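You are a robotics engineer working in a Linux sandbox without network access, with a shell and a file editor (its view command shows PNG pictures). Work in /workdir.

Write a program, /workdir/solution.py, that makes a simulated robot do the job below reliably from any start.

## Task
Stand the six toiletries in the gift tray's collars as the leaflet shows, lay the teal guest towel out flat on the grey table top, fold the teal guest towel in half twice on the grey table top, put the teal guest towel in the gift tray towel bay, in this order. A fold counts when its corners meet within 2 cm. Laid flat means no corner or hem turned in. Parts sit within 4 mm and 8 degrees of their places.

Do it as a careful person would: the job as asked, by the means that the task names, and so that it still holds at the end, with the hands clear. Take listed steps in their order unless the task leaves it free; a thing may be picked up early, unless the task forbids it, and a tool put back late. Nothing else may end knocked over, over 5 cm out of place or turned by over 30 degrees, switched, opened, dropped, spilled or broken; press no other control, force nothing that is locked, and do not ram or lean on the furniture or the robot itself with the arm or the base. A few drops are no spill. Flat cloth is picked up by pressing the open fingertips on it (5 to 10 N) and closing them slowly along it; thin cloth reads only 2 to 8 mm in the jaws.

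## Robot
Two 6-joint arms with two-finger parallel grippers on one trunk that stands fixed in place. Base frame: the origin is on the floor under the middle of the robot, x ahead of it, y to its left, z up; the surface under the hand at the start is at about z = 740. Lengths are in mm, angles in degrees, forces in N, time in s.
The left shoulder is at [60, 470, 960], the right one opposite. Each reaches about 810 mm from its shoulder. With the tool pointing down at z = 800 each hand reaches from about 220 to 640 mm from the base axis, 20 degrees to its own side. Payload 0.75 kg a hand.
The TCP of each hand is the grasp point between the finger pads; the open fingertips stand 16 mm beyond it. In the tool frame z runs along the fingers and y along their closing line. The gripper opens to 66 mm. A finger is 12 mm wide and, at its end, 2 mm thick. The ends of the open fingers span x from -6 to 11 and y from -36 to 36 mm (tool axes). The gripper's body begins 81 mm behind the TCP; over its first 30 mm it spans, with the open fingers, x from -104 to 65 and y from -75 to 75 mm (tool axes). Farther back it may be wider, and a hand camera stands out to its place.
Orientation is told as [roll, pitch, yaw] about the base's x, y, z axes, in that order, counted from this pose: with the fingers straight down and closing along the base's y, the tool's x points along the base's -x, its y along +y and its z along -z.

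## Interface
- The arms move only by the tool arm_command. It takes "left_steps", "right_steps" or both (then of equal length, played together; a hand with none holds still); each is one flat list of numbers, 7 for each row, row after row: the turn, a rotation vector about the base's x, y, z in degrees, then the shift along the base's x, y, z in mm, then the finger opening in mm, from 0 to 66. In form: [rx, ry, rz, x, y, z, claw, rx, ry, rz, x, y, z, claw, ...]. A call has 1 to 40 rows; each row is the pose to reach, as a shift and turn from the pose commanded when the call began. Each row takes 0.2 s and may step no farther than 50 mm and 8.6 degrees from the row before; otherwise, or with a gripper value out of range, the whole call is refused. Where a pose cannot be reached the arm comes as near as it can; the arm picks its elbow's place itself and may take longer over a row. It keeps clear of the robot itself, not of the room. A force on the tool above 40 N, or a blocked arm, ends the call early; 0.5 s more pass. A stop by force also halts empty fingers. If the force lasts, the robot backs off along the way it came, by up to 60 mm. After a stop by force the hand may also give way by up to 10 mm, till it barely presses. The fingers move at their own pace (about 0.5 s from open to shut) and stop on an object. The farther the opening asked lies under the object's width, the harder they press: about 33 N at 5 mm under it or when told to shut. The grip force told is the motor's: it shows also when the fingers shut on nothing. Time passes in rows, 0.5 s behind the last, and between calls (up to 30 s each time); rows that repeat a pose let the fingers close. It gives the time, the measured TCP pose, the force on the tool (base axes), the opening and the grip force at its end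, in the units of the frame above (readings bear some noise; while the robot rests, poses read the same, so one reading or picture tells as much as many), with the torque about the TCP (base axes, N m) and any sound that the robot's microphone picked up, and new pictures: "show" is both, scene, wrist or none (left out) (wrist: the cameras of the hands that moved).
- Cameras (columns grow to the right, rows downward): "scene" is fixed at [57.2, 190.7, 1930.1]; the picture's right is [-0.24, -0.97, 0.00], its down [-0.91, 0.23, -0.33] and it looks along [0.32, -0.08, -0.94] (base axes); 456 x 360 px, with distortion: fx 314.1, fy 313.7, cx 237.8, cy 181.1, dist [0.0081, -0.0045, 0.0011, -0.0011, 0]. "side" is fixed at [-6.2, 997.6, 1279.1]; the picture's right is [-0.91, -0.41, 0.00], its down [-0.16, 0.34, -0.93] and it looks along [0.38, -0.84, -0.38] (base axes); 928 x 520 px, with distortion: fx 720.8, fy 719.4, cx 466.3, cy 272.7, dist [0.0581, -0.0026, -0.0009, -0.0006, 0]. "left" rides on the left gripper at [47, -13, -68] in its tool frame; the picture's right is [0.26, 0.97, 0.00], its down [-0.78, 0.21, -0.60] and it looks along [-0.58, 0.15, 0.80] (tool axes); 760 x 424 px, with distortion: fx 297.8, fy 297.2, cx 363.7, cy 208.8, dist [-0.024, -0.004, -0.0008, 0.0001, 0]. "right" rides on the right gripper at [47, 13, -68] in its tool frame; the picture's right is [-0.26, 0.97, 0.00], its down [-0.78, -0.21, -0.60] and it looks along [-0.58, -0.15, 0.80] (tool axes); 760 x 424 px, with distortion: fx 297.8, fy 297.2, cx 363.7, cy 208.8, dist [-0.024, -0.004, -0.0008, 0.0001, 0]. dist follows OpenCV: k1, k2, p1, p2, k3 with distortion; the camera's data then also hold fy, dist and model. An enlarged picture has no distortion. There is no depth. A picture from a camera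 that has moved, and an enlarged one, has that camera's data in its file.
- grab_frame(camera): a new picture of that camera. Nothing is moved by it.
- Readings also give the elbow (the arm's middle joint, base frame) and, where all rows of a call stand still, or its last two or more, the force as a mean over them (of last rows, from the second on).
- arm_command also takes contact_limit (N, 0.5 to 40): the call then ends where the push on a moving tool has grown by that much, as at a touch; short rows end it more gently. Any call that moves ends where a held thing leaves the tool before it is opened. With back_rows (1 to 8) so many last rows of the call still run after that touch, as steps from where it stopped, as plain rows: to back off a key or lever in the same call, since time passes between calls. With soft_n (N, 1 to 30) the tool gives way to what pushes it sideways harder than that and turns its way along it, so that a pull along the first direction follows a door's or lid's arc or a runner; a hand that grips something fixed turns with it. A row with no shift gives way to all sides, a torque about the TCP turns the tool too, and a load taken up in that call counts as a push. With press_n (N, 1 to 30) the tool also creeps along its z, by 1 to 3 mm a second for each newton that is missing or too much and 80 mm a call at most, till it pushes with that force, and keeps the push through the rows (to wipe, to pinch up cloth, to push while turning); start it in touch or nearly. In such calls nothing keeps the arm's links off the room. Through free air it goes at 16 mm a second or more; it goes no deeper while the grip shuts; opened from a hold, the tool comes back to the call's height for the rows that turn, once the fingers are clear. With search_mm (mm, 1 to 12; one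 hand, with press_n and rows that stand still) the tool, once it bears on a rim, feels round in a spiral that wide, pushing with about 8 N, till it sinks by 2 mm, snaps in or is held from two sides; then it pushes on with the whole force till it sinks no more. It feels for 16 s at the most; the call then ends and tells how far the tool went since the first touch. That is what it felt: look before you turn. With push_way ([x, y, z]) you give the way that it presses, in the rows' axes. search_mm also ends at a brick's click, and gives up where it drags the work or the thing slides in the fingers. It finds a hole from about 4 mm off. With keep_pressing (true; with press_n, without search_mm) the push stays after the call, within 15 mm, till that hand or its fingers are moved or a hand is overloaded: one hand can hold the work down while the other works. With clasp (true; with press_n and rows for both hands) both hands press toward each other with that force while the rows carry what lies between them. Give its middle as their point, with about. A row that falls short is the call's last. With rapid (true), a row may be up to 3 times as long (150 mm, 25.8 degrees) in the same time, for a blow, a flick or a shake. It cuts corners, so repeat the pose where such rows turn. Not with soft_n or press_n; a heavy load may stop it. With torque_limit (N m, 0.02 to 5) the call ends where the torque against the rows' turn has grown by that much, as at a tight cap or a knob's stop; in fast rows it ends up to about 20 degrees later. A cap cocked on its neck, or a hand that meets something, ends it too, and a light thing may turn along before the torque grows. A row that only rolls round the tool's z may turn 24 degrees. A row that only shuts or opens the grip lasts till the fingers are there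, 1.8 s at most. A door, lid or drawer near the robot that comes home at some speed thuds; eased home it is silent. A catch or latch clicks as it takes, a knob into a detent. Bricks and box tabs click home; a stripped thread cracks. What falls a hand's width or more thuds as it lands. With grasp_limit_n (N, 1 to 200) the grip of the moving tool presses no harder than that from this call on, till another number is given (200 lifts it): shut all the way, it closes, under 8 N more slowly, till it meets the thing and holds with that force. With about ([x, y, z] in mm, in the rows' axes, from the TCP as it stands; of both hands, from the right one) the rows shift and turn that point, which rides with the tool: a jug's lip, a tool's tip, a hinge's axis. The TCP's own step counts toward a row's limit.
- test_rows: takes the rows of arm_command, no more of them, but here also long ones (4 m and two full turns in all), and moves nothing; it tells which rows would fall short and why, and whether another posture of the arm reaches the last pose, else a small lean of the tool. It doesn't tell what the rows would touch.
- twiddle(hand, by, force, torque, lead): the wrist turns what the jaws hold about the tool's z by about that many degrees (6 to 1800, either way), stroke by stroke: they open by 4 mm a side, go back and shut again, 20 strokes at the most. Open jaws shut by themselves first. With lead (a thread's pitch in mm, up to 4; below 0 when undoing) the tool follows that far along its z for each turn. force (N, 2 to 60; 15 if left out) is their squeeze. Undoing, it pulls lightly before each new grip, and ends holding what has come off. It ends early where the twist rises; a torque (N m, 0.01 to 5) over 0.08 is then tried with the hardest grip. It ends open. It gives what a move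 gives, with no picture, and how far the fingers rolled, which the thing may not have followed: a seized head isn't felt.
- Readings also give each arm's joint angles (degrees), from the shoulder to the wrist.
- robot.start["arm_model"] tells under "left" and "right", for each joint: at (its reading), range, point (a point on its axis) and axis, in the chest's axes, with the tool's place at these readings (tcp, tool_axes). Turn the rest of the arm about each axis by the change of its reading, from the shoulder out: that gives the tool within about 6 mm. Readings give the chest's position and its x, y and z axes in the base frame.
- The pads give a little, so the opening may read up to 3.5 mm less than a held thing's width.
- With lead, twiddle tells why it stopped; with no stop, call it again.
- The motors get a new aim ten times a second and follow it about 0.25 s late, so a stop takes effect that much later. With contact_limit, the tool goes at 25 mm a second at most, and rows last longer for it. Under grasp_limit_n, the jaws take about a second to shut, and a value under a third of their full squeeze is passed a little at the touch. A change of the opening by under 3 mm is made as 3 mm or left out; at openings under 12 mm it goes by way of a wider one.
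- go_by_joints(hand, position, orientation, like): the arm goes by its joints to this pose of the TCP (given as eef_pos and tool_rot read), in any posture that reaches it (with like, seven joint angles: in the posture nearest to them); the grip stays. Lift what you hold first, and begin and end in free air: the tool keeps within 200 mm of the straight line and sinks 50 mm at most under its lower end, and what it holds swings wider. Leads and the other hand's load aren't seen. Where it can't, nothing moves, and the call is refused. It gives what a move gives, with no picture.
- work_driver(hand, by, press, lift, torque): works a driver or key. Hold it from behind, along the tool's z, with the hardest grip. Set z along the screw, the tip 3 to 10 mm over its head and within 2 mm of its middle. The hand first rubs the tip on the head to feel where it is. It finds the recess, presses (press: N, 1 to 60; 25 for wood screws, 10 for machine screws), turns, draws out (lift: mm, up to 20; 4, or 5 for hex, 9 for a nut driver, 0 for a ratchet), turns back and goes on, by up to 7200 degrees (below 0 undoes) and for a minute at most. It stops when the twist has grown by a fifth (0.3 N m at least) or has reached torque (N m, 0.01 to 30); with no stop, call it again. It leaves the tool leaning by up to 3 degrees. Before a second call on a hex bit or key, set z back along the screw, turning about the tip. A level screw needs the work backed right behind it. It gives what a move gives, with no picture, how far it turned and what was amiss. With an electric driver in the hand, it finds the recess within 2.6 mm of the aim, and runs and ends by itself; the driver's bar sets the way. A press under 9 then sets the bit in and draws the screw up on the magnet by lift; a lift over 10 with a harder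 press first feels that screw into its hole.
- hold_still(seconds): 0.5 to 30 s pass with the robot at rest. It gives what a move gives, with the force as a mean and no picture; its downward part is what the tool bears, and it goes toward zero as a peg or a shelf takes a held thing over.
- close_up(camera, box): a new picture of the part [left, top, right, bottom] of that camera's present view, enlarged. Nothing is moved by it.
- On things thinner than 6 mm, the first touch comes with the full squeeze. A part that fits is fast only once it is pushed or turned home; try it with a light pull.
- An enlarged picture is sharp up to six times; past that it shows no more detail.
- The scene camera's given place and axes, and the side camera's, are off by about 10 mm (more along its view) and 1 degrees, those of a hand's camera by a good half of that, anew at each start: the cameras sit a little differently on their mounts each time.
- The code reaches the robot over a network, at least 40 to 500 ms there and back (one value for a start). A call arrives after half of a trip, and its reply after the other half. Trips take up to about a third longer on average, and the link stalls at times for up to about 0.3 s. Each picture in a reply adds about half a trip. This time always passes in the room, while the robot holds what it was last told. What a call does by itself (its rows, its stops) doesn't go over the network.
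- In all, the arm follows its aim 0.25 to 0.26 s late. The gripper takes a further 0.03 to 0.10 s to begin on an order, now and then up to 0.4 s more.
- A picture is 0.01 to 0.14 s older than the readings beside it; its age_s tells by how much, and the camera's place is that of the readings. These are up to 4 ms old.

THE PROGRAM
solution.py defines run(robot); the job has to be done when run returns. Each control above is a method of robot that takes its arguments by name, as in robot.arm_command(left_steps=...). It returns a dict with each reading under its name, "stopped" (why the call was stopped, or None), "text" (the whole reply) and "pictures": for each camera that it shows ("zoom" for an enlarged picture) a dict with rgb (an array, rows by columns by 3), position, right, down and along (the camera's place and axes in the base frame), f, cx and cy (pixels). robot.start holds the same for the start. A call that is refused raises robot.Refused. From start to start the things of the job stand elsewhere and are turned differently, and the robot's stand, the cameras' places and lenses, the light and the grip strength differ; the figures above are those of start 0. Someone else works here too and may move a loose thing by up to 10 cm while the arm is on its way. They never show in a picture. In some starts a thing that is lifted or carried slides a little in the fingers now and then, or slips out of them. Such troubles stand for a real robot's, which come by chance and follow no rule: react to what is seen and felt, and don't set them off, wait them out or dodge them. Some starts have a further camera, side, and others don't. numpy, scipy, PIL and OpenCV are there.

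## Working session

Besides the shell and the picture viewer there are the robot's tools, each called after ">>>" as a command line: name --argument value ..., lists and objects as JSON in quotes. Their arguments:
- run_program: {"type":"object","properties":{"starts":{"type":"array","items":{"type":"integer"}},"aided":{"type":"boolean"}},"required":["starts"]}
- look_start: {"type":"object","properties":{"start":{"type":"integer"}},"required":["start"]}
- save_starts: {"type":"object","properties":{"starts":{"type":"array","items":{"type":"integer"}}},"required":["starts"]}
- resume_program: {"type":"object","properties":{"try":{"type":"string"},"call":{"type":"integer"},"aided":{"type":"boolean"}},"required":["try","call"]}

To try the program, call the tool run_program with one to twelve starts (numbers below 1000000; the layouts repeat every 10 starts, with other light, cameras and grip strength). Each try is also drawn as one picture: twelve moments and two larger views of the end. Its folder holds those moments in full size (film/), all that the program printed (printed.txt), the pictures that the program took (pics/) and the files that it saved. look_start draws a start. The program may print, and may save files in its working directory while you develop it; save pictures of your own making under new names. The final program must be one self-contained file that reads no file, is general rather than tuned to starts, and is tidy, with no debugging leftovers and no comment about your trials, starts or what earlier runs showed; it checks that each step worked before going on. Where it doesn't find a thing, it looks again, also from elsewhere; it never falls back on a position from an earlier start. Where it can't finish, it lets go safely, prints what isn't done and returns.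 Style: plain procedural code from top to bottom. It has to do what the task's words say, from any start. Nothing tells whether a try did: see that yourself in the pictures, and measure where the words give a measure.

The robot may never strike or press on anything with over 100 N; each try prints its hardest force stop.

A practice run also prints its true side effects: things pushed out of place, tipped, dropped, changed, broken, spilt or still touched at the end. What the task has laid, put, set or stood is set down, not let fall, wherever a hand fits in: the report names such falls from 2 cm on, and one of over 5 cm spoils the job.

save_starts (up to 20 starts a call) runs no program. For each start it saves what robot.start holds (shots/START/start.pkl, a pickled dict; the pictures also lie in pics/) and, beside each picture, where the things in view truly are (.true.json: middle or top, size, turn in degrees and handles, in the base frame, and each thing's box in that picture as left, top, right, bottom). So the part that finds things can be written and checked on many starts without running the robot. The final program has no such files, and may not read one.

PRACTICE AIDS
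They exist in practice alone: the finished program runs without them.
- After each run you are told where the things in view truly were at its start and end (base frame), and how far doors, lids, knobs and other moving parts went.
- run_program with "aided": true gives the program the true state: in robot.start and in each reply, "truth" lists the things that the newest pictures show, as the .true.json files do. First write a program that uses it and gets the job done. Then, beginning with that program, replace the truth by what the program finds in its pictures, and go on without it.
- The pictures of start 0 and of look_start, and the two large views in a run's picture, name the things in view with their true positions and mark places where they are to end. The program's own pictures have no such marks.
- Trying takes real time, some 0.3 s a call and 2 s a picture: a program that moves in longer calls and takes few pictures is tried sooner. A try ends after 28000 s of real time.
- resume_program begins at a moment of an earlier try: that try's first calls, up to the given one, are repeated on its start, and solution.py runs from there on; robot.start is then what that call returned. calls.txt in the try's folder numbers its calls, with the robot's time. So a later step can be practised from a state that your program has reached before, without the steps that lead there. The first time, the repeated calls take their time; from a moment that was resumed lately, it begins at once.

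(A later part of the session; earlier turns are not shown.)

```bash
cd /workdir && cat src/e_room.py; sed -n 150,215p runs/073_start30/log.txt | cut -c1-170 | tail -22
```

```text
# ---------------------------------------------------------------- keeping clear

PALM = np.array([[(-104, -75, -127), (65, 75, -97)], [(-145, -75, -240), (65, 75, -127)],
                 [(30, -35, -100), (65, 35, -68)]], float)
FINGER = np.array([[(-9, 0, -20), (10, 6, 0)], [(-14, 0, -50), (18, 14, -20)], [(-23, 0, -97), (30, 28, -50)]], float)
PALM_CORNERS = np.concatenate([block(*box.T) for box in PALM])
PALM_SKIN = np.concatenate([block(*np.linspace(*box, 4).T) for box in PALM])
HAND_CORE = np.array([[x, side * y, z] for x, y, z in ((0, 22, -25), (0, 42, -115), (-35, 35, -195)) for side in (-1, 1)])


def hand_boxes(hand, width):
    """Boxes that enclose the hand and what it holds, in sets, each with its frame in the hand's."""
    finger = FINGER + Y * width / 2
    sets = [((np.zeros(3), np.eye(3)), np.concatenate([PALM, finger, np.sort(finger * [1, -1, 1], axis=1)]))]
    if hand in S["held"]:
        name, grip = S["held"][hand]
        sets.append((grip, np.array([[item_points(name).min(0), item_points(name).max(0)]])))
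    return sets


def obstacles(but=None, heap=True):
    """Points on all that stands on the table."""
    points = [leaflet_points(), placed(S["tray"], frame_edges(0, TRAY_HALF, TRAY_HALF, TRAY_RIM, 1, 12)[0])]
    for name, pose in S["item"].items():
        if name != but and name not in [held for held, _ in S["held"].values()]:
            skin = block(np.linspace(-26, 26, 6), (-12, 12), (70,)) if name == "soap" else item_points(name)[::4]
            points += [placed(pose, skin * [1, 1, share]) for share in (1, 0.75, 0.5, 0.2)]
    return np.concatenate(points + [S["heap"]] * heap)


def clearance(pose, boxes, points):
    """The least distance from the boxes at the pose to the points, and from the palm to the table."""
    least = placed(pose, PALM_CORNERS)[:, 2].min() - TABLE
    for frame, bounds in boxes:
        local = placed(inverse(chain(pose, frame)), points)
        local = local[np.abs(local).max(1) < 330]
        gaps = np.maximum(np.maximum(bounds[:, :1] - local, local - bounds[:, 1:]), 0)
        least = min(least, np.sqrt(np.square(gaps).sum(-1).min(initial=1e4)))
    return least


def other_hand(hand):
    return placed(hand_pose(OTHER[hand]), PALM_SKIN)


def trunk_gap(hand, pose):
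    """How much nearer the hand may come to the robot's own trunk, in front of it or above it."""
    core, palm = placed(forward(hand, read_joints(hand, pose)), HAND_CORE), placed(pose, PALM_CORNERS)
    return min(np.maximum(core[:, 0] - 218, core[:, 2] - 900).min(), np.maximum(palm[:, 0] - 135, palm[:, 2] - 960).min())


def raised(pose, z):
    return at(pose[0], max(z, pose[0][2])), pose[1]


def facing(hand, point):
    """The yaw of the hand when its arm points straight at the point."""
    return bearing(point - S["arm"][hand]["shoulder"])


def route_margin(hand, start, route, boxes, points):
    """The least clearance along the straight lines through the poses; negative if the arm cannot follow."""
    least, q = 100.0, read_joints(hand, start)
    for pose in route:
        step = step_between(start, pose)
        count = int(max(length(step[3:]) / 15, length(step[:3]) / 6)) + 1
        for i in range(1, count + 1):
            here = nudged(start, step * i / count)
            q, before = read_joints(hand, here), q
            if slack(hand, here) < -1 or np.abs(q - before).max() > 40:
                return -1.0
            least = min(least, clearance(here, boxes, points), trunk_gap(hand, here) + 30)
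        start = pose
    return least


def route_to(hand, goal):
    """The simplest way to the goal that keeps well clear of everything, or else the clearest."""
    start, boxes, points = hand_pose(hand), hand_boxes(hand, S["arm"][hand]["claw"]), np.r_[obstacles(), other_hand(hand)]
    wanted = min(30.0, *(0.9 * min(clearance(pose, boxes, points), trunk_gap(hand, pose) + 30) for pose in (start, goal)))
    swung = true_pose(hand, (joints_now(hand) + read_joints(hand, goal)) / 2)
    shoulder = S["arm"][hand]["shoulder"]
    near = shoulder + 360 * heading(facing(hand, swung[0])), attitude(facing(hand, swung[0]))
    routes = [[goal], [swung, goal]]
    for z in (890, 940, 1060):
        ends = raised(start, z), raised(goal, z)
        routes += [[ends[0], *middle, ends[1], goal] for middle in ([], [raised(swung, z)], [(at(near[0], z), near[1])])]
    margins = []
    for route in routes:
        margins.append(route_margin(hand, start, route, boxes, points))
        if margins[-1] >= max(wanted, 1):
            break
    if max(margins) < 0 or clearance(goal, boxes, obstacles(heap=False)) <= 0:
        raise GiveUp("the %s hand has no clear way" % hand)
    return routes[len(margins) - 1 - int(np.argmax(margins[::-1]))]


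def travel(hand, goal, **options):
    return go(hand, *route_to(hand, goal), **options)


def park(hand):
    """Take the hand out of the other's way and out of the pictures."""
    goal = at(S["arm"][hand]["shoulder"] + [235, 20 * SIDE[hand], 0], 1040), attitude(0)
    if length(hand_pose(hand)[0] - goal[0]) > 40:
        travel(hand, goal, pace=42)


def pose_to_see(hand, target, axes, distance):
    """The pose with these axes in which the hand's camera has the target just above the fingertips."""
    eye, lens_axes = S["camera"][hand]["given"]
    return target - axes @ (eye + distance * unit(lens_axes[:, 2] - 0.2 * lens_axes[:, 1])), axes
#181 t=256 real=338 move<travel<carry r n=2 [ 481.  -419.6  833.9] F=[-10.5   0.9   0.8] o=23.1 g=24.8    
#182 grab_frame right look<look_<sight_collar<insert<pack
#183 t=259 real=343 move<insert<pack r n=4 [ 459.  -388.8  821.2] F=[11.2 -0.1 -5.4] o=23.1 g=24.9    
#184 grab_frame right look<look_<insert<pack<w
#185 t=261 real=349 move<settle<lower_into_collar<insert r n=1 [ 459.3 -389.1  821.3] F=[-8.2  0.   0.5] o=23.1 g=24.9    
#186 t=262 real=350 move<settle<lower_into_collar<insert r n=1 [ 460.4 -390.5  821.8] F=[-8.3  0.4 -0.4] o=23.1 g=25.1    
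#187 t=263 real=351 move<lower_into_collar<insert r n=2 [ 461.7 -391.4  816.1] F=[ 1.6 -0.6  3.5] o=23.1 g=24.9    
#188 t=264 real=352 move<settle<lower_into_collar<insert r n=1 [ 458.8 -390.6  817.8] F=[-1.  -1.8 -7.2] o=23.1 g=24.3    
#189 t=265 real=353 move<settle<lower_into_collar<insert r n=1 [ 460.4 -388.4  822.2] F=[ 0.3 -0.3 -6.3] o=23.1 g=25.2    
#190 t=265 real=354 move<settle<lower_into_collar<insert r n=1 [ 459.7 -389.5  821.1] F=[1.3 1.1 2. ] o=23.1 g=25.0    
#191 t=266 real=355 move<lower_into_collar<insert r n=2 [ 459.1 -390.6  814.6] F=[-1.6  1.7  2. ] o=23.1 g=24.7    
#192 t=268 real=357 move<lower_into_collar<insert r n=3 [ 460.3 -389.9  804.7] F=[2.5 0.7 3.1] o=23.1 g=24.9    
#193 t=269 real=358 move<lower_into_collar<insert r n=2 [ 459.9 -390.3  799.5] F=[3.2 0.9 3.3] o=23.1 g=24.5    
#194 t=270 real=359 move<lower_into_collar<insert r n=3 [ 459.4 -390.8  791.1] F=[ 1.7 -0.6  6.8] o=23.1 g=25.3    
#195 t=271 real=361 set_claws<let_go<insert<pack r n=4 [ 458.  -390.4  787.6] F=[ 3.5 -1.2  1. ] o=40.2 g=0.1    
#196 t=273 real=361 move<let_go<insert r n=3 [ 461.2 -409.9  829.7] F=[-0.9  1.  -5.4] o=40.2 g=0.1    
#197 t=276 real=364 move<travel<check_collars r n=13 [ 412.6 -396.5  878.7] F=[ 0.2 -1.5 -6. ] o=40.2 g=0.1    
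#198 grab_frame right look<look_<check_collars<w<pack
#199 close_up right look<look_<check_collars<w<pack
CHECK ['soap'] [True]
===== body butter
MARK  199
```

```bash
cd /workdir && cat src/d_things.py | sed -n 1,246p; ls runs/073_start30/pics | tail -8
```

```text
# ---------------------------------------------------------------- the leaflet

DRAWINGS = np.array([[-151, 214], [-50, 208], [50, 208], [151, 210], [-155, 109], [-68, 108], [27, 108],
                     [-101, 40], [102, 42]])  # the middles of the trays drawn on the page


def on_page(spots):
    """Points of the leaflet, from how far right of its middle and how far up its page they lie."""
    spots = np.asarray(spots, float)
    return np.stack([0.451 * spots[..., 1], -spots[..., 0], 0.892 * spots[..., 1]], axis=-1)


def leaflet_points():
    page = on_page(block(np.linspace(-210, 210, 22), np.linspace(0, 297, 16), (0,)))
    prop = page[np.abs(page[:, 1]) > 200] * [-0.44, 1, 1] + 193 * X
    return placed(S["leaflet"], np.r_[page, prop]) if S["leaflet"] else np.empty((0, 3))


def search_leaflet(views):
    """The pose of the leaflet's foot, found by the pattern of its drawings; None if no view shows it."""
    spots = block(np.arange(-195, 196, 15), np.arange(10, 280, 15), (0,))[:, :2]
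    drawn = (np.linalg.norm((spots[:, None] - DRAWINGS) / [36, 26], axis=2) < 1).any(1)
    points, pattern = on_page(spots), np.where(drawn, 1 / drawn.sum(), -1.5 / (~drawn).sum())
    inks = [np.where(behind_fingers(view) | hull_mask(view, tray_points(8)), np.float32(0),
                     np.clip(tint(view["rgb"], WOOD + 5, 1.0) * 25 - 0.5, 0, 1)) for view in views]
    best, top = np.array([680.0, 0, 0]), 0.0
    for steps, counts, every in (((20, 20, 8), (12, 22, 5), 3), ((5, 5, 2), (5, 5, 4), 1)):
        trials = best + block(*(step * np.arange(-count, count + 1) for step, count in zip(steps, counts)))
        scores = np.zeros(len(trials))
        for yaw in np.unique(trials[:, 2]):
            these = trials[:, 2] == yaw
            world = (trials[these] * [1, 1, 0] + TABLE * Z)[:, None] + points[::every] @ turn(Z * yaw).T
            for view, ink in zip(views, inks):
                scores[these] += every * np.nan_to_num(sample(ink, project(view, world))) @ pattern[::every]
        best, top = trials[scores.argmax()], scores.max()
    return level_pose(best) if top > 0.2 else None


# ---------------------------------------------------------------- the toiletries

def lathed(*profile):
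    return np.concatenate([ring(radius, z, 36) for radius, z in profile])


BOTTLE = dict(size=(28, 28, 86), body=lathed((13.6, 0), (14.3, 1), (14.3, 63.7), (9.8, 69.5)), label=(18, 60),
              cap=lathed((9.8, 69.5), (9.8, 84), (7.8, 86)), pale=1, grip=44)
ITEMS = {  # in its own frame each stands on the origin; pale tells a white cap from a black one
    "shower gel": dict(BOTTLE, hue=132),
    "bath foam": dict(BOTTLE, hue=215),
    "soap": dict(size=(52, 24, 70), body=block((-26.2, 26.2), (-12.2, 12.2), (0, 70)), cap=None, hue=357, grip=42),
    "body butter": dict(size=(42, 42, 41), body=lathed((19.3, 0), (21.1, 1.8), (21.1, 28)), label=(0, 0),
                        cap=lathed((21.2, 28), (21.2, 40.4), (20.6, 41)), pale=1, hue=267, grip=29, faint=True),
    "lip balm": dict(size=(18, 18, 66), body=lathed((7.7, 0), (9.3, 1.7), (9.3, 44.2)), label=(0, 0),
                     cap=lathed((9.1, 44.2), (9.1, 65), (8.1, 66)), pale=1, hue=43, grip=44),
    "bath oil": dict(size=(22, 22, 64), body=lathed((9.5, 0), (11.3, 1.8), (11.3, 45.7), (8.4, 50.8)), label=(10, 43),
                     cap=lathed((8.4, 50.8), (8.4, 63.5), (7.9, 64)), pale=-1, hue=16, grip=30)}


def item_points(name):
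    item = ITEMS[name]
    return item["body"] if item["cap"] is None else np.r_[item["body"], item["cap"]]


def colour_of(view, name, narrow):
    return tint(view["rgb"], ITEMS[name]["hue"], narrow) * (1.8 if "faint" in ITEMS[name] else 1)


def middle_of(name, pose):
    return placed(pose, Z * ITEMS[name]["size"][2] / 2)


def inside(view, points, corners, margin):
    """Which points the picture shows more than margin mm inside the outline of the corners."""
    hull = cv2.convexHull(project(view, corners).astype(np.float32))
    depths = [cv2.pointPolygonTest(hull, (float(u), float(v)), True) for u, v in project(view, points)]
    return np.array(depths) > margin * scale_at(view, points)


def item_edges(view, name, colour, light, pose):
    """The edges of the coloured body, but for where a label may be, and those of the cap."""
    item = ITEMS[name]
    body = silhouette(view, pose, item["body"], 1.5)
    tinted = np.minimum(colour, 0.06) + 0.2 * colour
    if item["cap"] is None:
        return [(tinted, 0.018, *body)]
    cap = silhouette(view, pose, item["cap"], 1.5)
    bare = ~inside(view, placed(pose, body[0]), placed(pose, item["cap"]), -0.7)
    bare &= (body[0][:, 2] <= item["label"][0]) | (body[0][:, 2] >= item["label"][1])
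    framed = inside(view, placed(pose, cap[0]), placed(pose, item["body"]), 0.8)
    free = ~inside(view, placed(pose, cap[0]), placed(pose, item["body"]), -1.0)
    return [(tinted, 0.018, *(part[bare] for part in body)), (-colour, 0.03, *(part[framed] for part in cap)),
            (item["pale"] * light, 0.08, *(part[free] for part in cap))]


def fit_item(view, name, guess, doubt, spread, hidden=False):
    """The item's pose as this view has it, and the share of its outline that bears that out."""
    blind = np.where(behind_fingers(view) | hidden, np.nan, 0).astype(np.float32)
    colour, light = colour_of(view, name, 2.0) + blind, brightness(view["rgb"]) + blind
    reaches = [r for r in (12, 8, 5, 3, 2, 1.5, 1) if r <= doubt]
    return fit_edges(view, guess, lambda pose: item_edges(view, name, colour, light, pose), reaches, spread)[:2]


def glimpses(view, name):
    """Patches of the item's colour and about its size on the table: (place, pixels), the likeliest first."""
    item = ITEMS[name]
    colour = colour_of(view, name, 2.5)
    if item["hue"] < 60:
        colour[grown(hull_mask(view, tray_points(4)), 2) & (colour < 0.22)] = 0
    if S["leaflet"]:
        colour[hull_mask(view, placed(S["leaflet"], on_page(block((-220, 220), (-8, 305), (0,)))))] = 0
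    mask = (colour > 0.04) & ~behind_fingers(view) & (view["rgb"].max(-1) > 40)
    scale = scale_at(view, on_level(view, view["size"] / 2, TABLE))
    count, labels = cv2.connectedComponents(grown(mask, min(25, 7 * scale)).astype(np.uint8))
    found = []
    for label in range(1, count):
        pixels = np.argwhere(mask & (labels == label))[:, ::-1]
        if len(pixels) < 8:
            continue
        middle, radius = cv2.minEnclosingCircle(pixels.astype(np.float32))
        place = on_level(view, middle, TABLE + item["body"][:, 2].max() / 2)
        scale = scale_at(view, place)
        mass = np.minimum(colour[pixels[:, 1], pixels[:, 0]], 0.15).sum() / scale**2
        away = min(length((place - S["arm"][hand]["shoulder"])[:2]) for hand in HANDS)
        ruled_out = any(other == name and length((place - spot)[:2]) < 25 for other, spot in S["ruled out"])
        whole = pixels.min() > 1 and (view["size"] - pixels).min() > 2 and 2 * radius / scale < 1.35 * length(item["size"])
        if place[0] > 100 and abs(place[1]) < 680 and away < 770 and mass > 4 and whole:
            found.append((mass * (0.1 if away > 700 or ruled_out else 1), at(place, TABLE), pixels))
    return [entry[1:] for entry in sorted(found, key=lambda entry: -entry[0])]


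def resting_poses(name, place):
    """The ways in which the item can stand or lie with its middle over the place."""
    size = np.array(ITEMS[name]["size"], float)
    faces = [np.eye(3), turn(Y * 90)] + [turn(X * 90)] * (name == "soap") + [turn(X * 180)] * (name == "body butter")
    for face in faces:
        spins = range(0, 180, 20) if name == "soap" else range(0, 360, 24) if abs(face[2, 2]) < 0.5 else (0,)
        for yaw in spins:
            axes = turn(Z * yaw) @ face
            yield place + Z * (np.abs(face[2]) @ size / 2) - axes[:, 2] * size[2] / 2, axes


def recognise(view, name, place, pixels):
    """The pose that best explains a patch of the item's colour, and how well it does, from 0 to 1."""
    item = ITEMS[name]
    patch = np.zeros(view["size"][::-1], np.uint8)
    cv2.fillConvexPoly(patch, cv2.convexHull(pixels.astype(np.int32)), 1)
    open_view, middle = ~behind_fingers(view), np.argwhere(patch).mean(0)[::-1]
    trials = []
    for pose in resting_poses(name, place):
        height = placed(pose, item["body"].mean(0))[2]
        for _ in range(2):
            shape = hull_mask(view, placed(pose, item["body"])) & open_view
            if shape.any():
                moves = on_level(view, [middle, np.argwhere(shape).mean(0)[::-1]], height)
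                pose = pose[0] + moves[0] - moves[1], pose[1]
        shape = hull_mask(view, placed(pose, item["body"])) & open_view
        trials.append(((shape & (patch > 0)).sum() / (shape | (patch > 0)).sum() + 0.1 * standing(pose), pose))
    poses = [pose for _, pose in sorted(trials, key=lambda trial: -trial[0])]
    fits = [fit_item(view, name, pose, 12, [0.5, 0.5, 10, 8, 8, 0.5] if standing(pose) else [1, 1, 10, 8, 8, 3])
            for pose in [pose for pose in poses if standing(pose)][:2] + [pose for pose in poses if not standing(pose)][:3]]
    return max(fits, key=lambda fit: fit[1] + 0.1 * standing(fit[0]))


def band_down(view, pose):
    """The soap's pose with its foot at the end where the carton's sides have their dark band."""
    contrast = 0.0
    for normal, depth, across in ((X, 26, 8 * Y), (-X, 26, 8 * Y), (Y, 12, 22 * X), (-Y, 12, 22 * X)):
        spots = normal * depth + np.linspace(-across, across, 9) + np.array([4 * Z, 66 * Z])[:, None]
        light = brightness(view["rgb"]) + np.where(behind_fingers(view), np.nan, 0).astype(np.float32)
        foot, head = sample(light, project(view, placed(pose, spots)))
        in_sight = unit(view["pose"][0] - middle_of("soap", pose)) @ pose[1] @ normal
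        contrast += max(in_sight - 0.3, 0) * np.median(np.nan_to_num(head - foot))
    return chain(pose, (70 * Z, turn(X * 180))) if contrast < -0.08 else pose


def markings(view, scale):
    """The fine detail of a picture of that many pixels to the mm, whatever the light."""
    image = np.log(view["rgb"] + 15).astype(np.float32)
    detail = np.tanh(8 * (cv2.GaussianBlur(image, (0, 0), 0.5 * scale) - cv2.GaussianBlur(image, (0, 0), 1.2 * scale)))
    detail[grown(behind_fingers(view), 1.5 * scale)] = np.nan
    return detail


def face_of(view, name, pose):
    """The best marked points on the side of the item that the view shows, and how they look."""
    parts = [part for part in (ITEMS[name]["cap"], ITEMS[name]["body"]) if part is not None]
    scale, eye = float(scale_at(view, middle_of(name, pose))), placed(inverse(pose), view["pose"][0])
    masks = [hull_mask(view, placed(pose, part)) for part in parts]
    free, dice, points = ~grown(~np.any(masks, axis=0), 2.5 * scale), np.random.default_rng(0), []
    for part, mask in zip(parts, masks):
        hull = ConvexHull(part)
        facets = part[hull.simplices]
        areas = np.linalg.norm(np.cross(facets[:, 1] - facets[:, 0], facets[:, 2] - facets[:, 0]), axis=1)
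        drawn = dice.choice(len(facets), int(areas.sum() / 3), p=areas / areas.sum())
        spots = np.einsum("ij,ijk->ik", dice.dirichlet((1, 1, 1), len(drawn)), facets[drawn])
        u, v = np.clip(np.round(project(view, placed(pose, spots))).astype(int), 0, view["size"] - 1).T
        points.append(spots[(np.sum(unit(eye - spots) * hull.equations[drawn, :3], 1) > 0.1) & free[v, u]])
        free &= ~mask
    points = np.concatenate(points + [np.zeros((1, 3))])
    looks = np.nan_to_num(sample(markings(view, scale), project(view, placed(pose, points))[None])[0])
    best = np.argsort(-np.abs(looks).sum(1))[:500]
    return points[best], looks[best]


def track_face(view, name, guess, face, hand_at):
    """The pose of a held item that may have slid or turned between the pads, and how well its face matches."""
    points, looks = face
    image = markings(view, float(scale_at(view, middle_of(name, guess))))
    pivot, across = hand_at[0] - 6 * hand_at[1][:, 2], hand_at[1][:, 1]

    def slid(angle, aside, up):
        axes = turn(across * angle)
        return pivot + axes @ (guess[0] - pivot) + aside * np.cross(across, Z) + up * Z, axes @ guess[1]

    best = np.zeros(3)
    for steps, counts in (((2, 1, 1), (10, 5, 24)), ((0.5, 0.25, 0.25), (5, 6, 6))):
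        trials = best + block(*(step * np.arange(-count, count + 1) for step, count in zip(steps, counts)))
        now = np.nan_to_num(sample(image, project(view, np.array([placed(slid(*trial), points) for trial in trials]))))
        match = (now * looks).sum((1, 2)) / np.sqrt(np.square(now).sum((1, 2)) * np.square(looks).sum() + 1e-9)
        index = (match - np.minimum(np.linalg.norm(trials * [0.03, 0.04, 0.004], axis=1), 0.25)).argmax()
        best = trials[index]
    return slid(*best), match[index]


def standing(pose):
    return pose[1][2, 2] > 0.95


# ---------------------------------------------------------------- the towel, seen from above

TEAL = 172
MAP_LOW, MAP_HIGH = np.array([80.0, -700]), np.array([860.0, 640])


def towel_map(views, z, cell):
    """Which cells of the level z show the towel in all the views that see them."""
    layers = []
    for view in views:
        teal = tint(view["rgb"], TEAL, 2.0)
        blind = behind_fingers(view) if view["name"] in HANDS else (view["rgb"].max(-1) < 75) & (teal < 0.03)
        layers.append(from_above(view, np.where(blind, np.nan, teal), MAP_LOW, MAP_HIGH, z, cell))
    cloth = np.nan_to_num(np.fmin.reduce(layers)) > 0.035
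    count, labels, stats, _ = cv2.connectedComponentsWithStats(cloth.astype(np.uint8))
    return labels == 1 + stats[1:, cv2.CC_STAT_AREA].argmax() if count > 1 else cloth
235_zoom.json
235_zoom.png
239_left.json
239_left.png
241_left.json
241_left.png
245_left.json
245_left.png
```

```bash
cd /workdir && cat src/b_vision.py
```

```text
# ---------------------------------------------------------------- pictures

FINGERTIPS = 3.8 * X  # the point between the visible ends of the fingers


def camera_pose(picture):
    u, _, v = np.linalg.svd(np.array([picture["right"], picture["down"], picture["along"]], float).T)
    return np.array(picture["position"], float), u @ v


def set_up_cameras(robot):
    S["camera"] = {}
    for name in ("scene",) + HANDS:
        picture = robot.start["pictures"][name]
        pose = camera_pose(picture)
        if name in HANDS:
            pose = chain(inverse(forward(name, joints_now(name))), pose)
        S["camera"][name] = dict(given=pose, error=np.zeros(6), lens=lens_of(picture), balance=np.ones(3),
                                 fingers=chain(inverse(pose), (FINGERTIPS, np.eye(3))))


def lens_of(picture):
    return dict(focus=np.array([picture["f"], picture.get("fy", picture["f"])]),
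                middle=np.array([picture["cx"], picture["cy"]]),
                dist=np.array(picture.get("dist", np.zeros(5)), float),
                size=np.array(picture["rgb"].shape[1::-1]))


def lens_pose(name, q):
    """Where a camera really is; q is what the joints of a hand's camera read."""
    camera = S["camera"][name]
    if name not in HANDS:
        return nudged(camera["given"], camera["error"])
    axes = turn(camera["error"][:3]) @ camera["given"][1]
    return chain(forward(name, q + S["arm"][name]["offsets"]), (FINGERTIPS - axes @ camera["fingers"][0], axes))


def view_of(name, picture):
    camera = S["camera"][name]
    q = joints(name, chain(camera_pose(picture), inverse(camera["given"]))) if name in HANDS else None
    rgb = cv2.GaussianBlur(picture["rgb"].astype(np.float32), (0, 0), 0.7)
    return dict(lens_of(picture), name=name, q=q, pose=lens_pose(name, q), raw=rgb,
                rgb=rgb * camera["balance"].astype(np.float32), opening=opening(name) if name in HANDS else None)


def look(name, points=None):
    """A new picture; with points, one that is enlarged as far as it can be to show them all."""
    if points is not None:
        lens = S["camera"][name]["lens"]
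        pixels = project(dict(lens, pose=lens_pose(name, joints_now(name) if name in HANDS else None)), points)
        low, high = pixels.min(0), pixels.max(0)
        half = lens["size"] / 2 * max(((high - low) / lens["size"]).max(), 1 / 6)
        if (half < 0.45 * lens["size"]).all():
            middle = np.clip((low + high) / 2, half, lens["size"] - half)
            box = [int(round(v)) for v in (*(middle - half), *(middle + half))]
            return view_of(name, S["robot"].close_up(camera=name, box=box)["pictures"]["zoom"])
    return view_of(name, S["robot"].grab_frame(camera=name)["pictures"][name])


def learn_balance(view):
    """Take the grey of the table for the camera's white."""
    pixels = view["raw"][::3, ::3].reshape(-1, 3)
    bright = pixels.max(1)
    grey = pixels[(bright > 70) & (bright < 245) & (np.ptp(pixels, axis=1) < 0.22 * bright)]
    if len(grey) > 500:
        S["camera"][view["name"]]["balance"] = np.median(grey.mean(1, keepdims=True) / grey, axis=0)
    view["rgb"] = view["raw"] * S["camera"][view["name"]]["balance"].astype(np.float32)


def project(view, points):
    local = (np.asarray(points, float) - view["pose"][0]) @ view["pose"][1]
    flat = local[..., :2] / np.maximum(local[..., 2:], 1.0)
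    x, y = flat[..., 0], flat[..., 1]
    k1, k2, p1, p2, k3 = view["dist"]
    r2 = np.minimum(x * x + y * y, 3.0)
    gain = 1 + r2 * (k1 + r2 * (k2 + r2 * k3))
    bent = np.stack([x * gain + 2 * p1 * x * y + p2 * (r2 + 2 * x * x),
                     y * gain + 2 * p2 * x * y + p1 * (r2 + 2 * y * y)], axis=-1)
    return view["middle"] + view["focus"] * bent


def on_level(view, pixels, z):
    """The points at height z that these pixels show."""
    (fx, fy), (cx, cy) = view["focus"], view["middle"]
    flat = cv2.undistortPoints(np.array(pixels, float).reshape(-1, 1, 2).copy(),
                               np.array([[fx, 0, cx], [0, fy, cy], [0, 0, 1]]), view["dist"])[:, 0]
    rays = np.c_[flat, np.ones(len(flat))] @ view["pose"][1].T
    points = view["pose"][0] + rays * (z - view["pose"][0][2]) / np.minimum(rays[:, 2:], -0.05)
    return points.reshape(np.shape(pixels)[:-1] + (3,))


def scale_at(view, points):
    """Pixels to the mm at these points."""
    return view["focus"][0] / np.maximum(20.0, (points - view["pose"][0]) @ view["pose"][1][:, 2])


def sample(image, pixels):
    """The image's values at rows of pixels; NaN outside it."""
    return cv2.remap(image, pixels.astype(np.float32), None, cv2.INTER_LINEAR,
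                     borderMode=cv2.BORDER_CONSTANT, borderValue=(np.nan,) * 3)


def tint(rgb, hue, narrow=1.5):
    """How strongly each pixel shows the hue: 0 for grey and for other hues, 0.5 for a full colour."""
    r, g, b = rgb[..., 0], rgb[..., 1], rgb[..., 2]
    total = r + g + b + 40
    u, v = (r - (g + b) / 2) / total, 0.866 * (g - b) / total
    cos, sin = np.cos(np.radians(hue)), np.sin(np.radians(hue))
    return np.maximum(u * cos + v * sin - narrow * np.abs(v * cos - u * sin), 0).astype(np.float32)


def brightness(rgb):
    return np.log(rgb.mean(-1) + 15).astype(np.float32)


def hull_mask(view, points):
    mask = np.zeros(view["size"][::-1], np.uint8)
    pixels = np.clip(project(view, points), -5000, 5000)
    cv2.fillConvexPoly(mask, cv2.convexHull(np.round(pixels * 8).astype(np.int32)), 1, shift=3)
    return mask.astype(bool)


def from_above(view, image, low, high, z, cell):
    """The image laid out over the level z from corner low to corner high; rows go along x, columns along y."""
    xs, ys = np.meshgrid(np.arange(low[0], high[0], cell), np.arange(low[1], high[1], cell), indexing="ij")
    return sample(image, project(view, np.dstack([xs, ys, np.full(xs.shape, z)])))


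def grown(mask, pixels):
    size = 2 * int(round(pixels)) + 1
    return cv2.dilate(mask.astype(np.uint8), cv2.getStructuringElement(cv2.MORPH_ELLIPSE, (size, size))) > 0


# ---------------------------------------------------------------- fitting a known shape to its edges

def find_edges(view, pose, edges, reach):
    """Look across each edge, up to reach mm either way, for the steepest drop of its image.
    edges is a list of (image, least drop, points, directions along, directions outward)."""
    found = []
    zoom = max(1.0, 0.5 * view["focus"][0] / S["camera"][view["name"]]["lens"]["focus"][0])
    for image, least, points, along, outward in edges:
        if len(points) == 0:
            continue
        world = placed(pose, points)
        pixels = project(view, world)
        tangent = unit(project(view, placed(pose, points + along)) - pixels)
        normal = tangent[:, ::-1] * [1, -1]
        normal *= np.sign(np.sum((project(view, placed(pose, points + outward)) - pixels) * normal, 1))[:, None]
        scale = scale_at(view, world)
        half = max(2.0 * zoom, reach * np.median(scale))
        offsets = np.arange(-half - 2 * zoom, half + 2.01 * zoom, 0.5 * zoom)
        profile = sample(image, pixels[:, None] + normal[:, None] * offsets[:, None])
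        drop = np.nan_to_num(profile[:, :-4] - profile[:, 4:])
        offsets = offsets[2:-2]
        best = (drop * (1 - 0.4 * (offsets / half)**2)).argmax(1)
        rows, inner = np.arange(len(best)), np.clip(best, 2, len(offsets) - 3)
        weights = np.maximum(drop[rows[:, None], inner[:, None] + np.arange(-2, 3)], 0)**2 + 1e-9
        offset = offsets[inner] + 0.5 * zoom * (weights @ np.arange(-2, 3)) / weights.sum(1)
        good = (drop[rows, best] > least) & (best == inner)
        seen = ~np.isnan(profile[:, len(offsets) // 2 + 2])
        found.append((points[good], (pixels + normal * offset[:, None])[good], (normal / scale[:, None])[good],
                      seen[seen]))
    return [np.concatenate(part) for part in zip(*found)]


def fit_edges(view, guess, outline, reaches, spread, within=0.8):
    """Fit a shape's pose to the picture. outline(pose) gives its edges, spread how far the guess
    may be off (three turns, three shifts). Returns the pose, the share of the visible outline that
    agrees with it, and how firmly the picture fixes each of the six."""
    step, share, firmness = np.zeros(6), 0.0, np.zeros((6, 6))
    for reach in reaches:
        pose = nudged(guess, step)
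        points, targets, normals, seen = find_edges(view, pose, outline(pose), reach)
        if len(points) < 10:
            return pose, 0.0, np.zeros((6, 6))
        noise = max(0.4, reach / 3)

        def misfit(s):
            return np.sum((project(view, placed(nudged(guess, s), points)) - targets) * normals, 1) / noise

        for _ in range(6):
            errors = misfit(step)
            slopes = np.stack([(misfit(step + 0.01 * e) - errors) / 0.01 for e in np.eye(6)], 1)
            weights = 1 / (1 + errors**2)**2
            firmness = slopes.T @ (slopes * weights[:, None])
            prior = np.diag(1 / np.square(spread))
            step = step - np.linalg.solve(firmness + prior, slopes.T @ (weights * errors) + prior @ step)
        share = np.sum(np.abs(misfit(step)) * noise < within) / max(len(seen), 30)
    return nudged(guess, step), share, firmness


def line_edges(a, b, outward, spacing=6.0):
    a, b = np.array(a, float), np.array(b, float)
    count = max(2, int(length(b - a) / spacing))
    points = a + (b - a) * ((np.arange(count) + 0.5) / count)[:, None]
    return points, np.tile(unit(b - a), (count, 1)), np.tile(outward, (count, 1)).astype(float)


def joined(edge_lists):
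    return [np.concatenate(part) for part in zip(*edge_lists)]


def ring(radius, z, count=48):
    angles = np.arange(count) * 2 * np.pi / count
    return np.c_[radius * np.cos(angles), radius * np.sin(angles), np.full(count, z)]


def block(xs, ys, zs):
    return np.array([[x, y, z] for x in xs for y in ys for z in zs], float)


def silhouette(view, pose, corners, spacing=2.0):
    """Edges around a convex shape, as the camera sees it."""
    order = cv2.convexHull(project(view, placed(pose, corners)).astype(np.float32), returnPoints=False)[:, 0]
    loop = corners[np.r_[order, order[0]]]
    way = np.r_[0, np.cumsum(np.linalg.norm(np.diff(loop, axis=0), axis=1))]
    marks = np.arange(spacing / 2, way[-1], spacing)
    index = np.searchsorted(way, marks) - 1
    along = unit(loop[index + 1] - loop[index])
    points = loop[index] + along * (marks - way[index])[:, None]
    return points, along, unit(points - corners.mean(0))


# ---------------------------------------------------------------- the fingers

FINGER_END = np.array([[11.3, 7, -25], [5.1, 0.5, 0], [5.1, 0, 0], [-5.1, 0, 0], [-9.6, 0, -25]])


def finger_edges(width):
    lines = []
    for side in (-1, 1):
        corners = (FINGER_END + Y * width / 2) * [1, side, 1]
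        inside = np.array([0, side * (width / 2 + 3), -14])
        for a, b in ((0, 1), (2, 3), (3, 4)):
            lines.append(line_edges(corners[a], corners[b], unit((corners[a] + corners[b]) / 2 - inside), 1.0))
    return joined(lines)


def find_fingers(hand, views):
    """Where the open fingertips are, seen from the hand's camera, and how well the pictures bear it out."""
    light = np.max([brightness(v["rgb"]) - np.percentile(brightness(v["rgb"]), 75) for v in views], axis=0)
    view = dict(views[0], pose=(np.zeros(3), np.eye(3)))
    guess = inverse(S["camera"][hand]["given"])
    points, _, outward = edges = finger_edges(opening(hand))
    steps = np.arange(-18, 19, 1.5)
    shifts = block(steps, steps, steps[::2])[:, None]
    soft = cv2.GaussianBlur(np.clip(light, -1.2, -0.3), (0, 0), 2)
    contrast = sum(sign * sample(soft, project(view, placed(guess, shifts + (points + sign * 2.5 * outward)[::4])))
                   for sign in (-1, 1))
    guess = placed(guess, shifts[np.nan_to_num(contrast).sum(1).argmax(), 0]), guess[1]
    dark = -np.minimum(light, -0.2).astype(np.float32)
    pose, share, _ = fit_edges(view, guess, lambda _: [(dark, 0.15, *edges)], (4, 2, 1, 1), [0.2] * 3 + [10] * 3)
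    return pose, share


def behind_fingers(view):
    """The pixels of a view that the camera's own fingers hide."""
    mask = np.zeros(view["size"][::-1], bool)
    if view["name"] in HANDS:
        end = np.r_[FINGER_END[1:4], FINGER_END[[1, 3]] + 2.8 * (FINGER_END[[0, 4]] - FINGER_END[[1, 3]])]
        end = np.r_[np.r_[end, end[3:] * [1, 0, 1]] + Y * view["opening"] / 2, end[3:] + 27 * Y]
        for side in (-1, 1):
            corners = (end * [1, side, 1])[:, None] + block((-1, 1), (-0.7, 1.5) if side > 0 else (-1.5, 0.7), (1,))
            mask |= hull_mask(view, placed(chain(view["pose"], S["camera"][view["name"]]["fingers"]),
                                           corners.reshape(-1, 3)))
    return mask
```

```bash
cd /workdir && tail -4 runs/052_start15/log.txt | cut -c1-200; free -m; dmesg 2>/dev/null | tail -5; cat /sys/fs/cgroup/memory.max /sys/fs/cgroup/memory.events /sys/fs/cgroup/memory.peak 2>/dev/null; ls -la --time-style=full-iso runs/073_start{30,15}/log.txt runs/052_start15/log.txt; du -sh runs/073_start3{0,2,6}/keep.pkl
```

```text
#289 grab_frame right look<pick<pack
#290 t=446 real=625 move<pick<pack r n=2 [300.4 -29.8 818.4] F=[ 0.2 -1.3 -5.8] o=16.9 g=21.3    
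#291 t=451 real=632 move<travel<carry r n=20 [ 489.2 -411.4  845.2] F=[1.8 1.1 4.1] o=16.7 g=21.5    
#292 grab_frame right look<sight_collar<insert<pack
               total        used        free      shared  buff/cache   available
Mem:            3984         349        3474          13         408        3634
Swap:              0           0           0
-rw-r--r-- 1 agent agent 26381 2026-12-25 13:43:02.262185399 +0000 runs/052_start15/log.txt
-rw-r--r-- 1 agent agent 16634 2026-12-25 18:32:54.114918958 +0000 runs/073_start15/log.txt
-rw-r--r-- 1 agent agent 18790 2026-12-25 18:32:54.174918960 +0000 runs/073_start30/log.txt
20M	runs/073_start32/keep.pkl
112M	runs/073_start36/keep.pkldu: cannot access 'runs/073_start30/keep.pkl': No such file or directory
```

```bash
cd /workdir && grep -nE '=====|CHECK|tray|COLLAR' runs/073_start31/log.txt | grep -v '^[0-9]*:#' | cut -c1-200 | head -30; sed -n '/===== soap/,$p' runs/073_start31/log.txt | cut -c1-190 | sed -n 20,110p
```

```text
42:tray [ 409.2 -260.2  740. ] [ 413. -260.  755.  -90.    0.]
61:COLLAR {'shower gel': 'shower gel', 'bath foam': 'bath foam', 'soap': 'soap', 'body butter': 'body butter', 'lip balm': 'lip balm', 'bath oil': 'bath oil'} 56
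62:===== shower gel
120:CHECK ['shower gel'] [True]
121:===== bath foam
171:CHECK ['bath foam'] [True]
172:===== soap
#178 t=259 real=335 set_claws<let_go<set_down<pack l n=4 [308.7 -20.8 768.5] F=[ 0.5 -0.9  2.1] o=40.1 g=0.1    
#179 t=260 real=336 move<let_go<set_down l n=3 [305.6 -11.7 821.5] F=[  6.2 -14.4  -3.7] o=40.1 g=0.1    
#180 t=263 real=338 move<travel<overview l n=11 [ 305.2  323.8 1080.7] F=[-1.5 -1.  -5.3] o=65.9 g=0.1    
#181 grab_frame left look<look_<overview<pack<w
#182 t=268 real=343 move<travel<approach r n=18 [306.4 -28.4 816.6] F=[ -8.  -19.7   0.6] o=50.5 g=0.1    
#183 close_up right look<look_<examine<approach<pick
#184 t=269 real=345 move<travel<approach r n=1 [316.1 -19.5 834. ] F=[ -7.6 -16.6   0. ] o=50.5 g=0.0    
#185 close_up right look<look_<examine<approach<pick
#186 t=270 real=347 move<settle<pick<w r n=1 [312.9 -21.5 828. ] F=[10.5 23.3 -1.7] o=50.5 g=0.1    
#187 t=272 real=349 move<pick<w r n=4 [313.9 -23.2 782.9] F=[0.5 3.5 3.7] o=50.5 g=0.1    
#188 t=273 real=349 move<settle<pick<w r n=1 [314.5 -22.8 777.5] F=[ -9.1 -19.5   2.5] o=50.5 g=0.0    
#189 grab_frame right look<look_<pick<w<pack
#190 t=275 real=353 set_claws<pick<w<pack r n=7 [314.5 -21.7 777.6] F=[ 6.5 16.   3.6] o=23.2 g=32.7    
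#191 grab_frame right look<look_<pick<w<pack
#192 t=277 real=355 move<pick<w r n=2 [314.2 -21.7 805.9] F=[ 1.3 -0.1 -6.7] o=23.2 g=32.6    
#193 t=282 real=364 move<travel<carry r n=16 [310.5  65.3 824.7] F=[1.1 2.1 4.9] o=23.2 g=32.8    
#194 grab_frame right look<look_<set_down<pack<w
#195 t=284 real=368 move<set_down<pack r n=3 [311.   64.9 812.5] F=[-5.3 -6.8  4.7] o=23.2 g=33.1    
#196 t=285 real=370 move<set_down<pack r n=3 [311.1  64.2 801.8] F=[-4.8 -6.2  5.4] o=23.2 g=32.5    
#197 t=286 real=371 move<set_down<pack r n=2 [312.2  65.  793.9] F=[-5.  -6.9  5.2] o=23.2 g=32.9    
#198 t=288 real=372 move<set_down<pack r n=2 [311.2  65.3 786.8] F=[-3.9 -7.9  5.3] o=23.2 g=32.8    
#199 t=288 real=373 move<set_down<pack r n=2 [310.3  64.6 778. ] F=[-5.3 -6.8  5.2] o=23.2 g=32.5    
#200 t=290 real=374 set_claws<let_go<set_down<pack r n=4 [311.6  65.5 778.7] F=[-4.1 -5.6  3.3] o=40.1 g=0.0    
#201 t=292 real=375 move<let_go<set_down r n=3 [310.9  28.2 813.5] F=[ 4.8  7.3 -8. ] o=40.1 g=0.1    
#202 t=292 real=376 move<travel<overview l n=1 [ 300.7  330.4 1067.9] F=[ 6.6 -5.7  4.3] o=65.9 g=0.1    
#203 grab_frame left look<look_<overview<pack<w
#204 t=295 real=379 move<travel<approach r n=8 [308.6  43.9 829.6] F=[ -5.8 -12.6   1.8] o=50.2 g=0.1    
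#205 close_up right look<look_<examine<approach<pick
#206 t=296 real=381 move<settle<pick<w r n=1 [314.3  42.  820.8] F=[ -7.3 -12.4   2.2] o=50.2 g=0.0    
#207 t=298 real=382 move<pick<w r n=4 [312.1  59.5 777.4] F=[ -5.8 -11.6   2.2] o=50.2 g=0.0    
#208 grab_frame right look<look_<pick<w<pack
#209 t=300 real=385 set_claws<pick<w<pack r n=7 [311.9  61.8 777.7] F=[-3.1 -8.4  3.3] o=23.2 g=32.8    
#210 grab_frame right look<look_<pick<w<pack
#211 t=302 real=387 move<pick<w r n=2 [310.4  58.9 804.5] F=[ 0.2  1.  -6.6] o=23.2 g=32.5    
#212 t=308 real=393 move<travel<carry r n=24 [ 534.3 -265.1  844.9] F=[1.2 0.5 2.6] o=23.2 g=33.2    
#213 grab_frame right look<look_<sight_collar<insert<pack
#214 t=310 real=397 move<insert<pack r n=4 [ 511.4 -237.   817.8] F=[4.5 1.3 0.3] o=23.2 g=32.8    
#215 grab_frame right look<look_<insert<pack<w
#216 t=313 real=402 move<settle<lower_into_collar<insert r n=1 [ 515.1 -236.6  820.2] F=[-12.3  -4.7   0.6] o=23.2 g=32.8    
#217 t=313 real=403 move<settle<lower_into_collar<insert r n=1 [ 513.3 -238.1  815.5] F=[ 4.  -0.2  1.9] o=23.2 g=32.9    
#218 t=314 real=404 move<settle<lower_into_collar<insert r n=1 [ 513.7 -238.3  817.1] F=[-2.3 -0.7 -6.1] o=23.2 g=32.7    
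#219 t=315 real=405 move<lower_into_collar<insert r n=2 [ 514.6 -238.1  814.4] F=[1.7 0.1 3.5] o=23.2 g=32.5    
#220 t=317 real=406 move<lower_into_collar<insert r n=4 [ 514.6 -238.4  802.3] F=[ 2.1 -0.7  5. ] o=23.2 g=32.5    
#221 t=318 real=408 move<lower_into_collar<insert r n=2 [ 515.  -238.1  800.8] F=[-9.8 -6.3 11.4] o=23.2 g=32.7    
#222 t=319 real=409 move<lower_into_collar<insert r n=3 [ 511.8 -236.4  814. ] F=[-0.2 -2.3 -6.2] o=23.2 g=33.1    
#223 t=320 real=410 move<travel<carry r n=2 [ 534.6 -265.8  835.3] F=[-0.8 -0.4 -5.3] o=23.2 g=32.4    
#224 grab_frame right look<look_<sight_collar<insert<pack
#225 t=323 real=415 move<insert<pack r n=4 [ 515.4 -235.2  821.5] F=[11.6  2.3 -3.3] o=23.2 g=32.8    
#226 grab_frame right look<look_<insert<pack<w
#227 t=326 real=419 move<settle<lower_into_collar<insert r n=1 [ 512.1 -236.9  816. ] F=[4.6 2.4 2.2] o=23.2 g=32.7    
#228 t=326 real=420 move<settle<lower_into_collar<insert r n=1 [ 514.  -238.1  818.6] F=[-11.6  -3.9   0.7] o=23.2 g=32.4    
#229 t=328 real=421 move<lower_into_collar<insert r n=3 [ 514.8 -238.5  812.4] F=[1.7 0.9 3.2] o=23.2 g=32.6    
#230 t=329 real=422 move<lower_into_collar<insert r n=4 [ 513.  -238.3  801. ] F=[ 1.3 -0.8  6.3] o=23.2 g=32.7    
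#231 t=330 real=423 move<lower_into_collar<insert r n=2 [ 517.1 -235.9  800.8] F=[-11.4  -6.1  12.1] o=23.2 g=32.8    
#232 t=332 real=424 move<lower_into_collar<insert r n=3 [ 511.1 -239.6  812.4] F=[ 0.2 -1.1 -7.1] o=23.2 g=33.0    
#233 t=333 real=425 move<travel<carry r n=2 [ 536.5 -267.3  834.4] F=[-1.7 -0.5 -5.2] o=23.2 g=33.2    
#234 grab_frame right look<look_<sight_collar<insert<pack
#235 t=334 real=428 move<travel<carry r n=2 [ 549.1 -310.8  837. ] F=[-13.1  -1.6   0.2] o=23.2 g=32.4    
#236 grab_frame right look<look_<sight_collar<insert<pack
#237 t=338 real=433 move<insert<pack r n=8 [ 515.4 -232.9  817.8] F=[14.1  3.1 -4.3] o=23.2 g=32.7    
#238 grab_frame right look<look_<insert<pack<w
#239 t=340 real=437 move<settle<lower_into_collar<insert r n=1 [ 516.6 -232.7  818. ] F=[-5.8 -3.8 -0.9] o=23.2 g=32.8    
#240 t=341 real=438 move<settle<lower_into_collar<insert r n=1 [ 519.1 -232.1  821.4] F=[-11.1  -5.3  -0.2] o=23.2 g=32.3    
#241 t=342 real=439 move<settle<lower_into_collar<insert r n=1 [ 518.9 -231.3  820.5] F=[ 2.2 -1.   3.7] o=23.2 g=33.1    
#242 t=342 real=440 move<settle<lower_into_collar<insert r n=1 [ 516.3 -231.7  816.3] F=[-0.5 -1.9  2.1] o=23.2 g=33.0    
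#243 t=344 real=441 move<lower_into_collar<insert r n=2 [ 518.3 -231.6  813. ] F=[-12.2  -4.1   1.4] o=23.2 g=32.7    
#244 t=345 real=442 move<lower_into_collar<insert r n=3 [ 518.4 -233.3  801.8] F=[ 1.5 -0.4  3.1] o=23.2 g=32.9    
#245 t=346 real=445 move<lower_into_collar<insert r n=2 [ 518.7 -232.4  801.2] F=[-10.4  -6.5   7.8] o=23.2 g=32.8    
#246 t=347 real=446 move<lower_into_collar<insert r n=3 [ 516.2 -229.9  816.2] F=[-0.7 -0.5 -6.1] o=23.2 g=33.3    
#247 t=348 real=447 move<travel<carry r n=2 [ 537.8 -265.   835.7] F=[-0.2  0.5 -6.4] o=23.2 g=32.9    
#248 grab_frame right look<look_<sight_collar<insert<pack
#249 t=351 real=452 move<insert<pack r n=4 [ 516.6 -229.3  821.1] F=[6.4 0.4 1.6] o=23.2 g=32.6    
#250 grab_frame right look<look_<insert<pack<w
#251 t=353 real=456 move<settle<lower_into_collar<insert r n=1 [ 516.8 -229.7  819.9] F=[2.5 0.6 3.2] o=23.2 g=32.9    
#252 t=354 real=458 move<settle<lower_into_collar<insert r n=1 [ 515.5 -230.7  817.2] F=[-11.1  -3.2   0.5] o=23.2 g=33.1    
#253 t=355 real=459 move<settle<lower_into_collar<insert r n=1 [ 517.1 -231.9  814.9] F=[12.2  3.9 -3.9] o=23.2 g=33.0    
#254 t=356 real=459 move<settle<lower_into_collar<insert r n=1 [ 515.7 -232.4  815.7] F=[13.   3.9 -4.9] o=23.2 g=33.0    
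#255 t=357 real=461 move<lower_into_collar<insert r n=2 [ 517.5 -231.6  813.8] F=[-10.5  -4.4   2. ] o=23.2 g=33.2    
#256 t=358 real=462 move<settle<lower_into_collar<insert r n=1 [ 516.8 -230.3  816.8] F=[-2.8 -2.1 -4.9] o=23.2 g=33.0    
#257 t=359 real=463 move<lower_into_collar<insert r n=2 [ 516.8 -230.8  810.3] F=[ 1.9 -0.9  3.9] o=23.2 g=32.3    
#258 t=360 real=464 move<lower_into_collar<insert r n=3 [ 516.  -230.6  801.1] F=[0.3 0.1 4.1] o=23.2 g=32.8    
#259 t=361 real=465 move<lower_into_collar<insert r n=2 [ 516.3 -230.6  800.8] F=[-6.5 -4.2 10.9] o=23.2 g=33.2    
#260 t=363 real=467 move<lower_into_collar<insert r n=3 [ 514.9 -231.7  812.7] F=[ 0.1 -1.4 -6.6] o=23.2 g=32.4    
#261 t=364 real=468 move<travel<carry r n=2 [ 540.  -265.   835.8] F=[-11.4  -3.5  -0.3] o=23.2 g=32.9    
#262 grab_frame right look<look_<sight_collar<insert<pack
#263 t=367 real=473 move<insert<pack r n=4 [ 516.9 -226.9  817.2] F=[13.4  3.1 -3.5] o=23.2 g=33.1    
#264 grab_frame right look<look_<insert<pack<w
#265 t=370 real=478 move<travel<carry r n=2 [ 540.4 -258.3  841.1] F=[-12.9  -2.4   0. ] o=23.2 g=33.1    
#266 grab_frame right look<look_<sight_collar<insert<pack
#267 t=372 real=483 move<insert<pack r n=4 [ 518.2 -226.1  817.6] F=[ 3.1 -1.1  3.2] o=23.2 g=33.6    
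#268 grab_frame right look<look_<insert<pack<w
```

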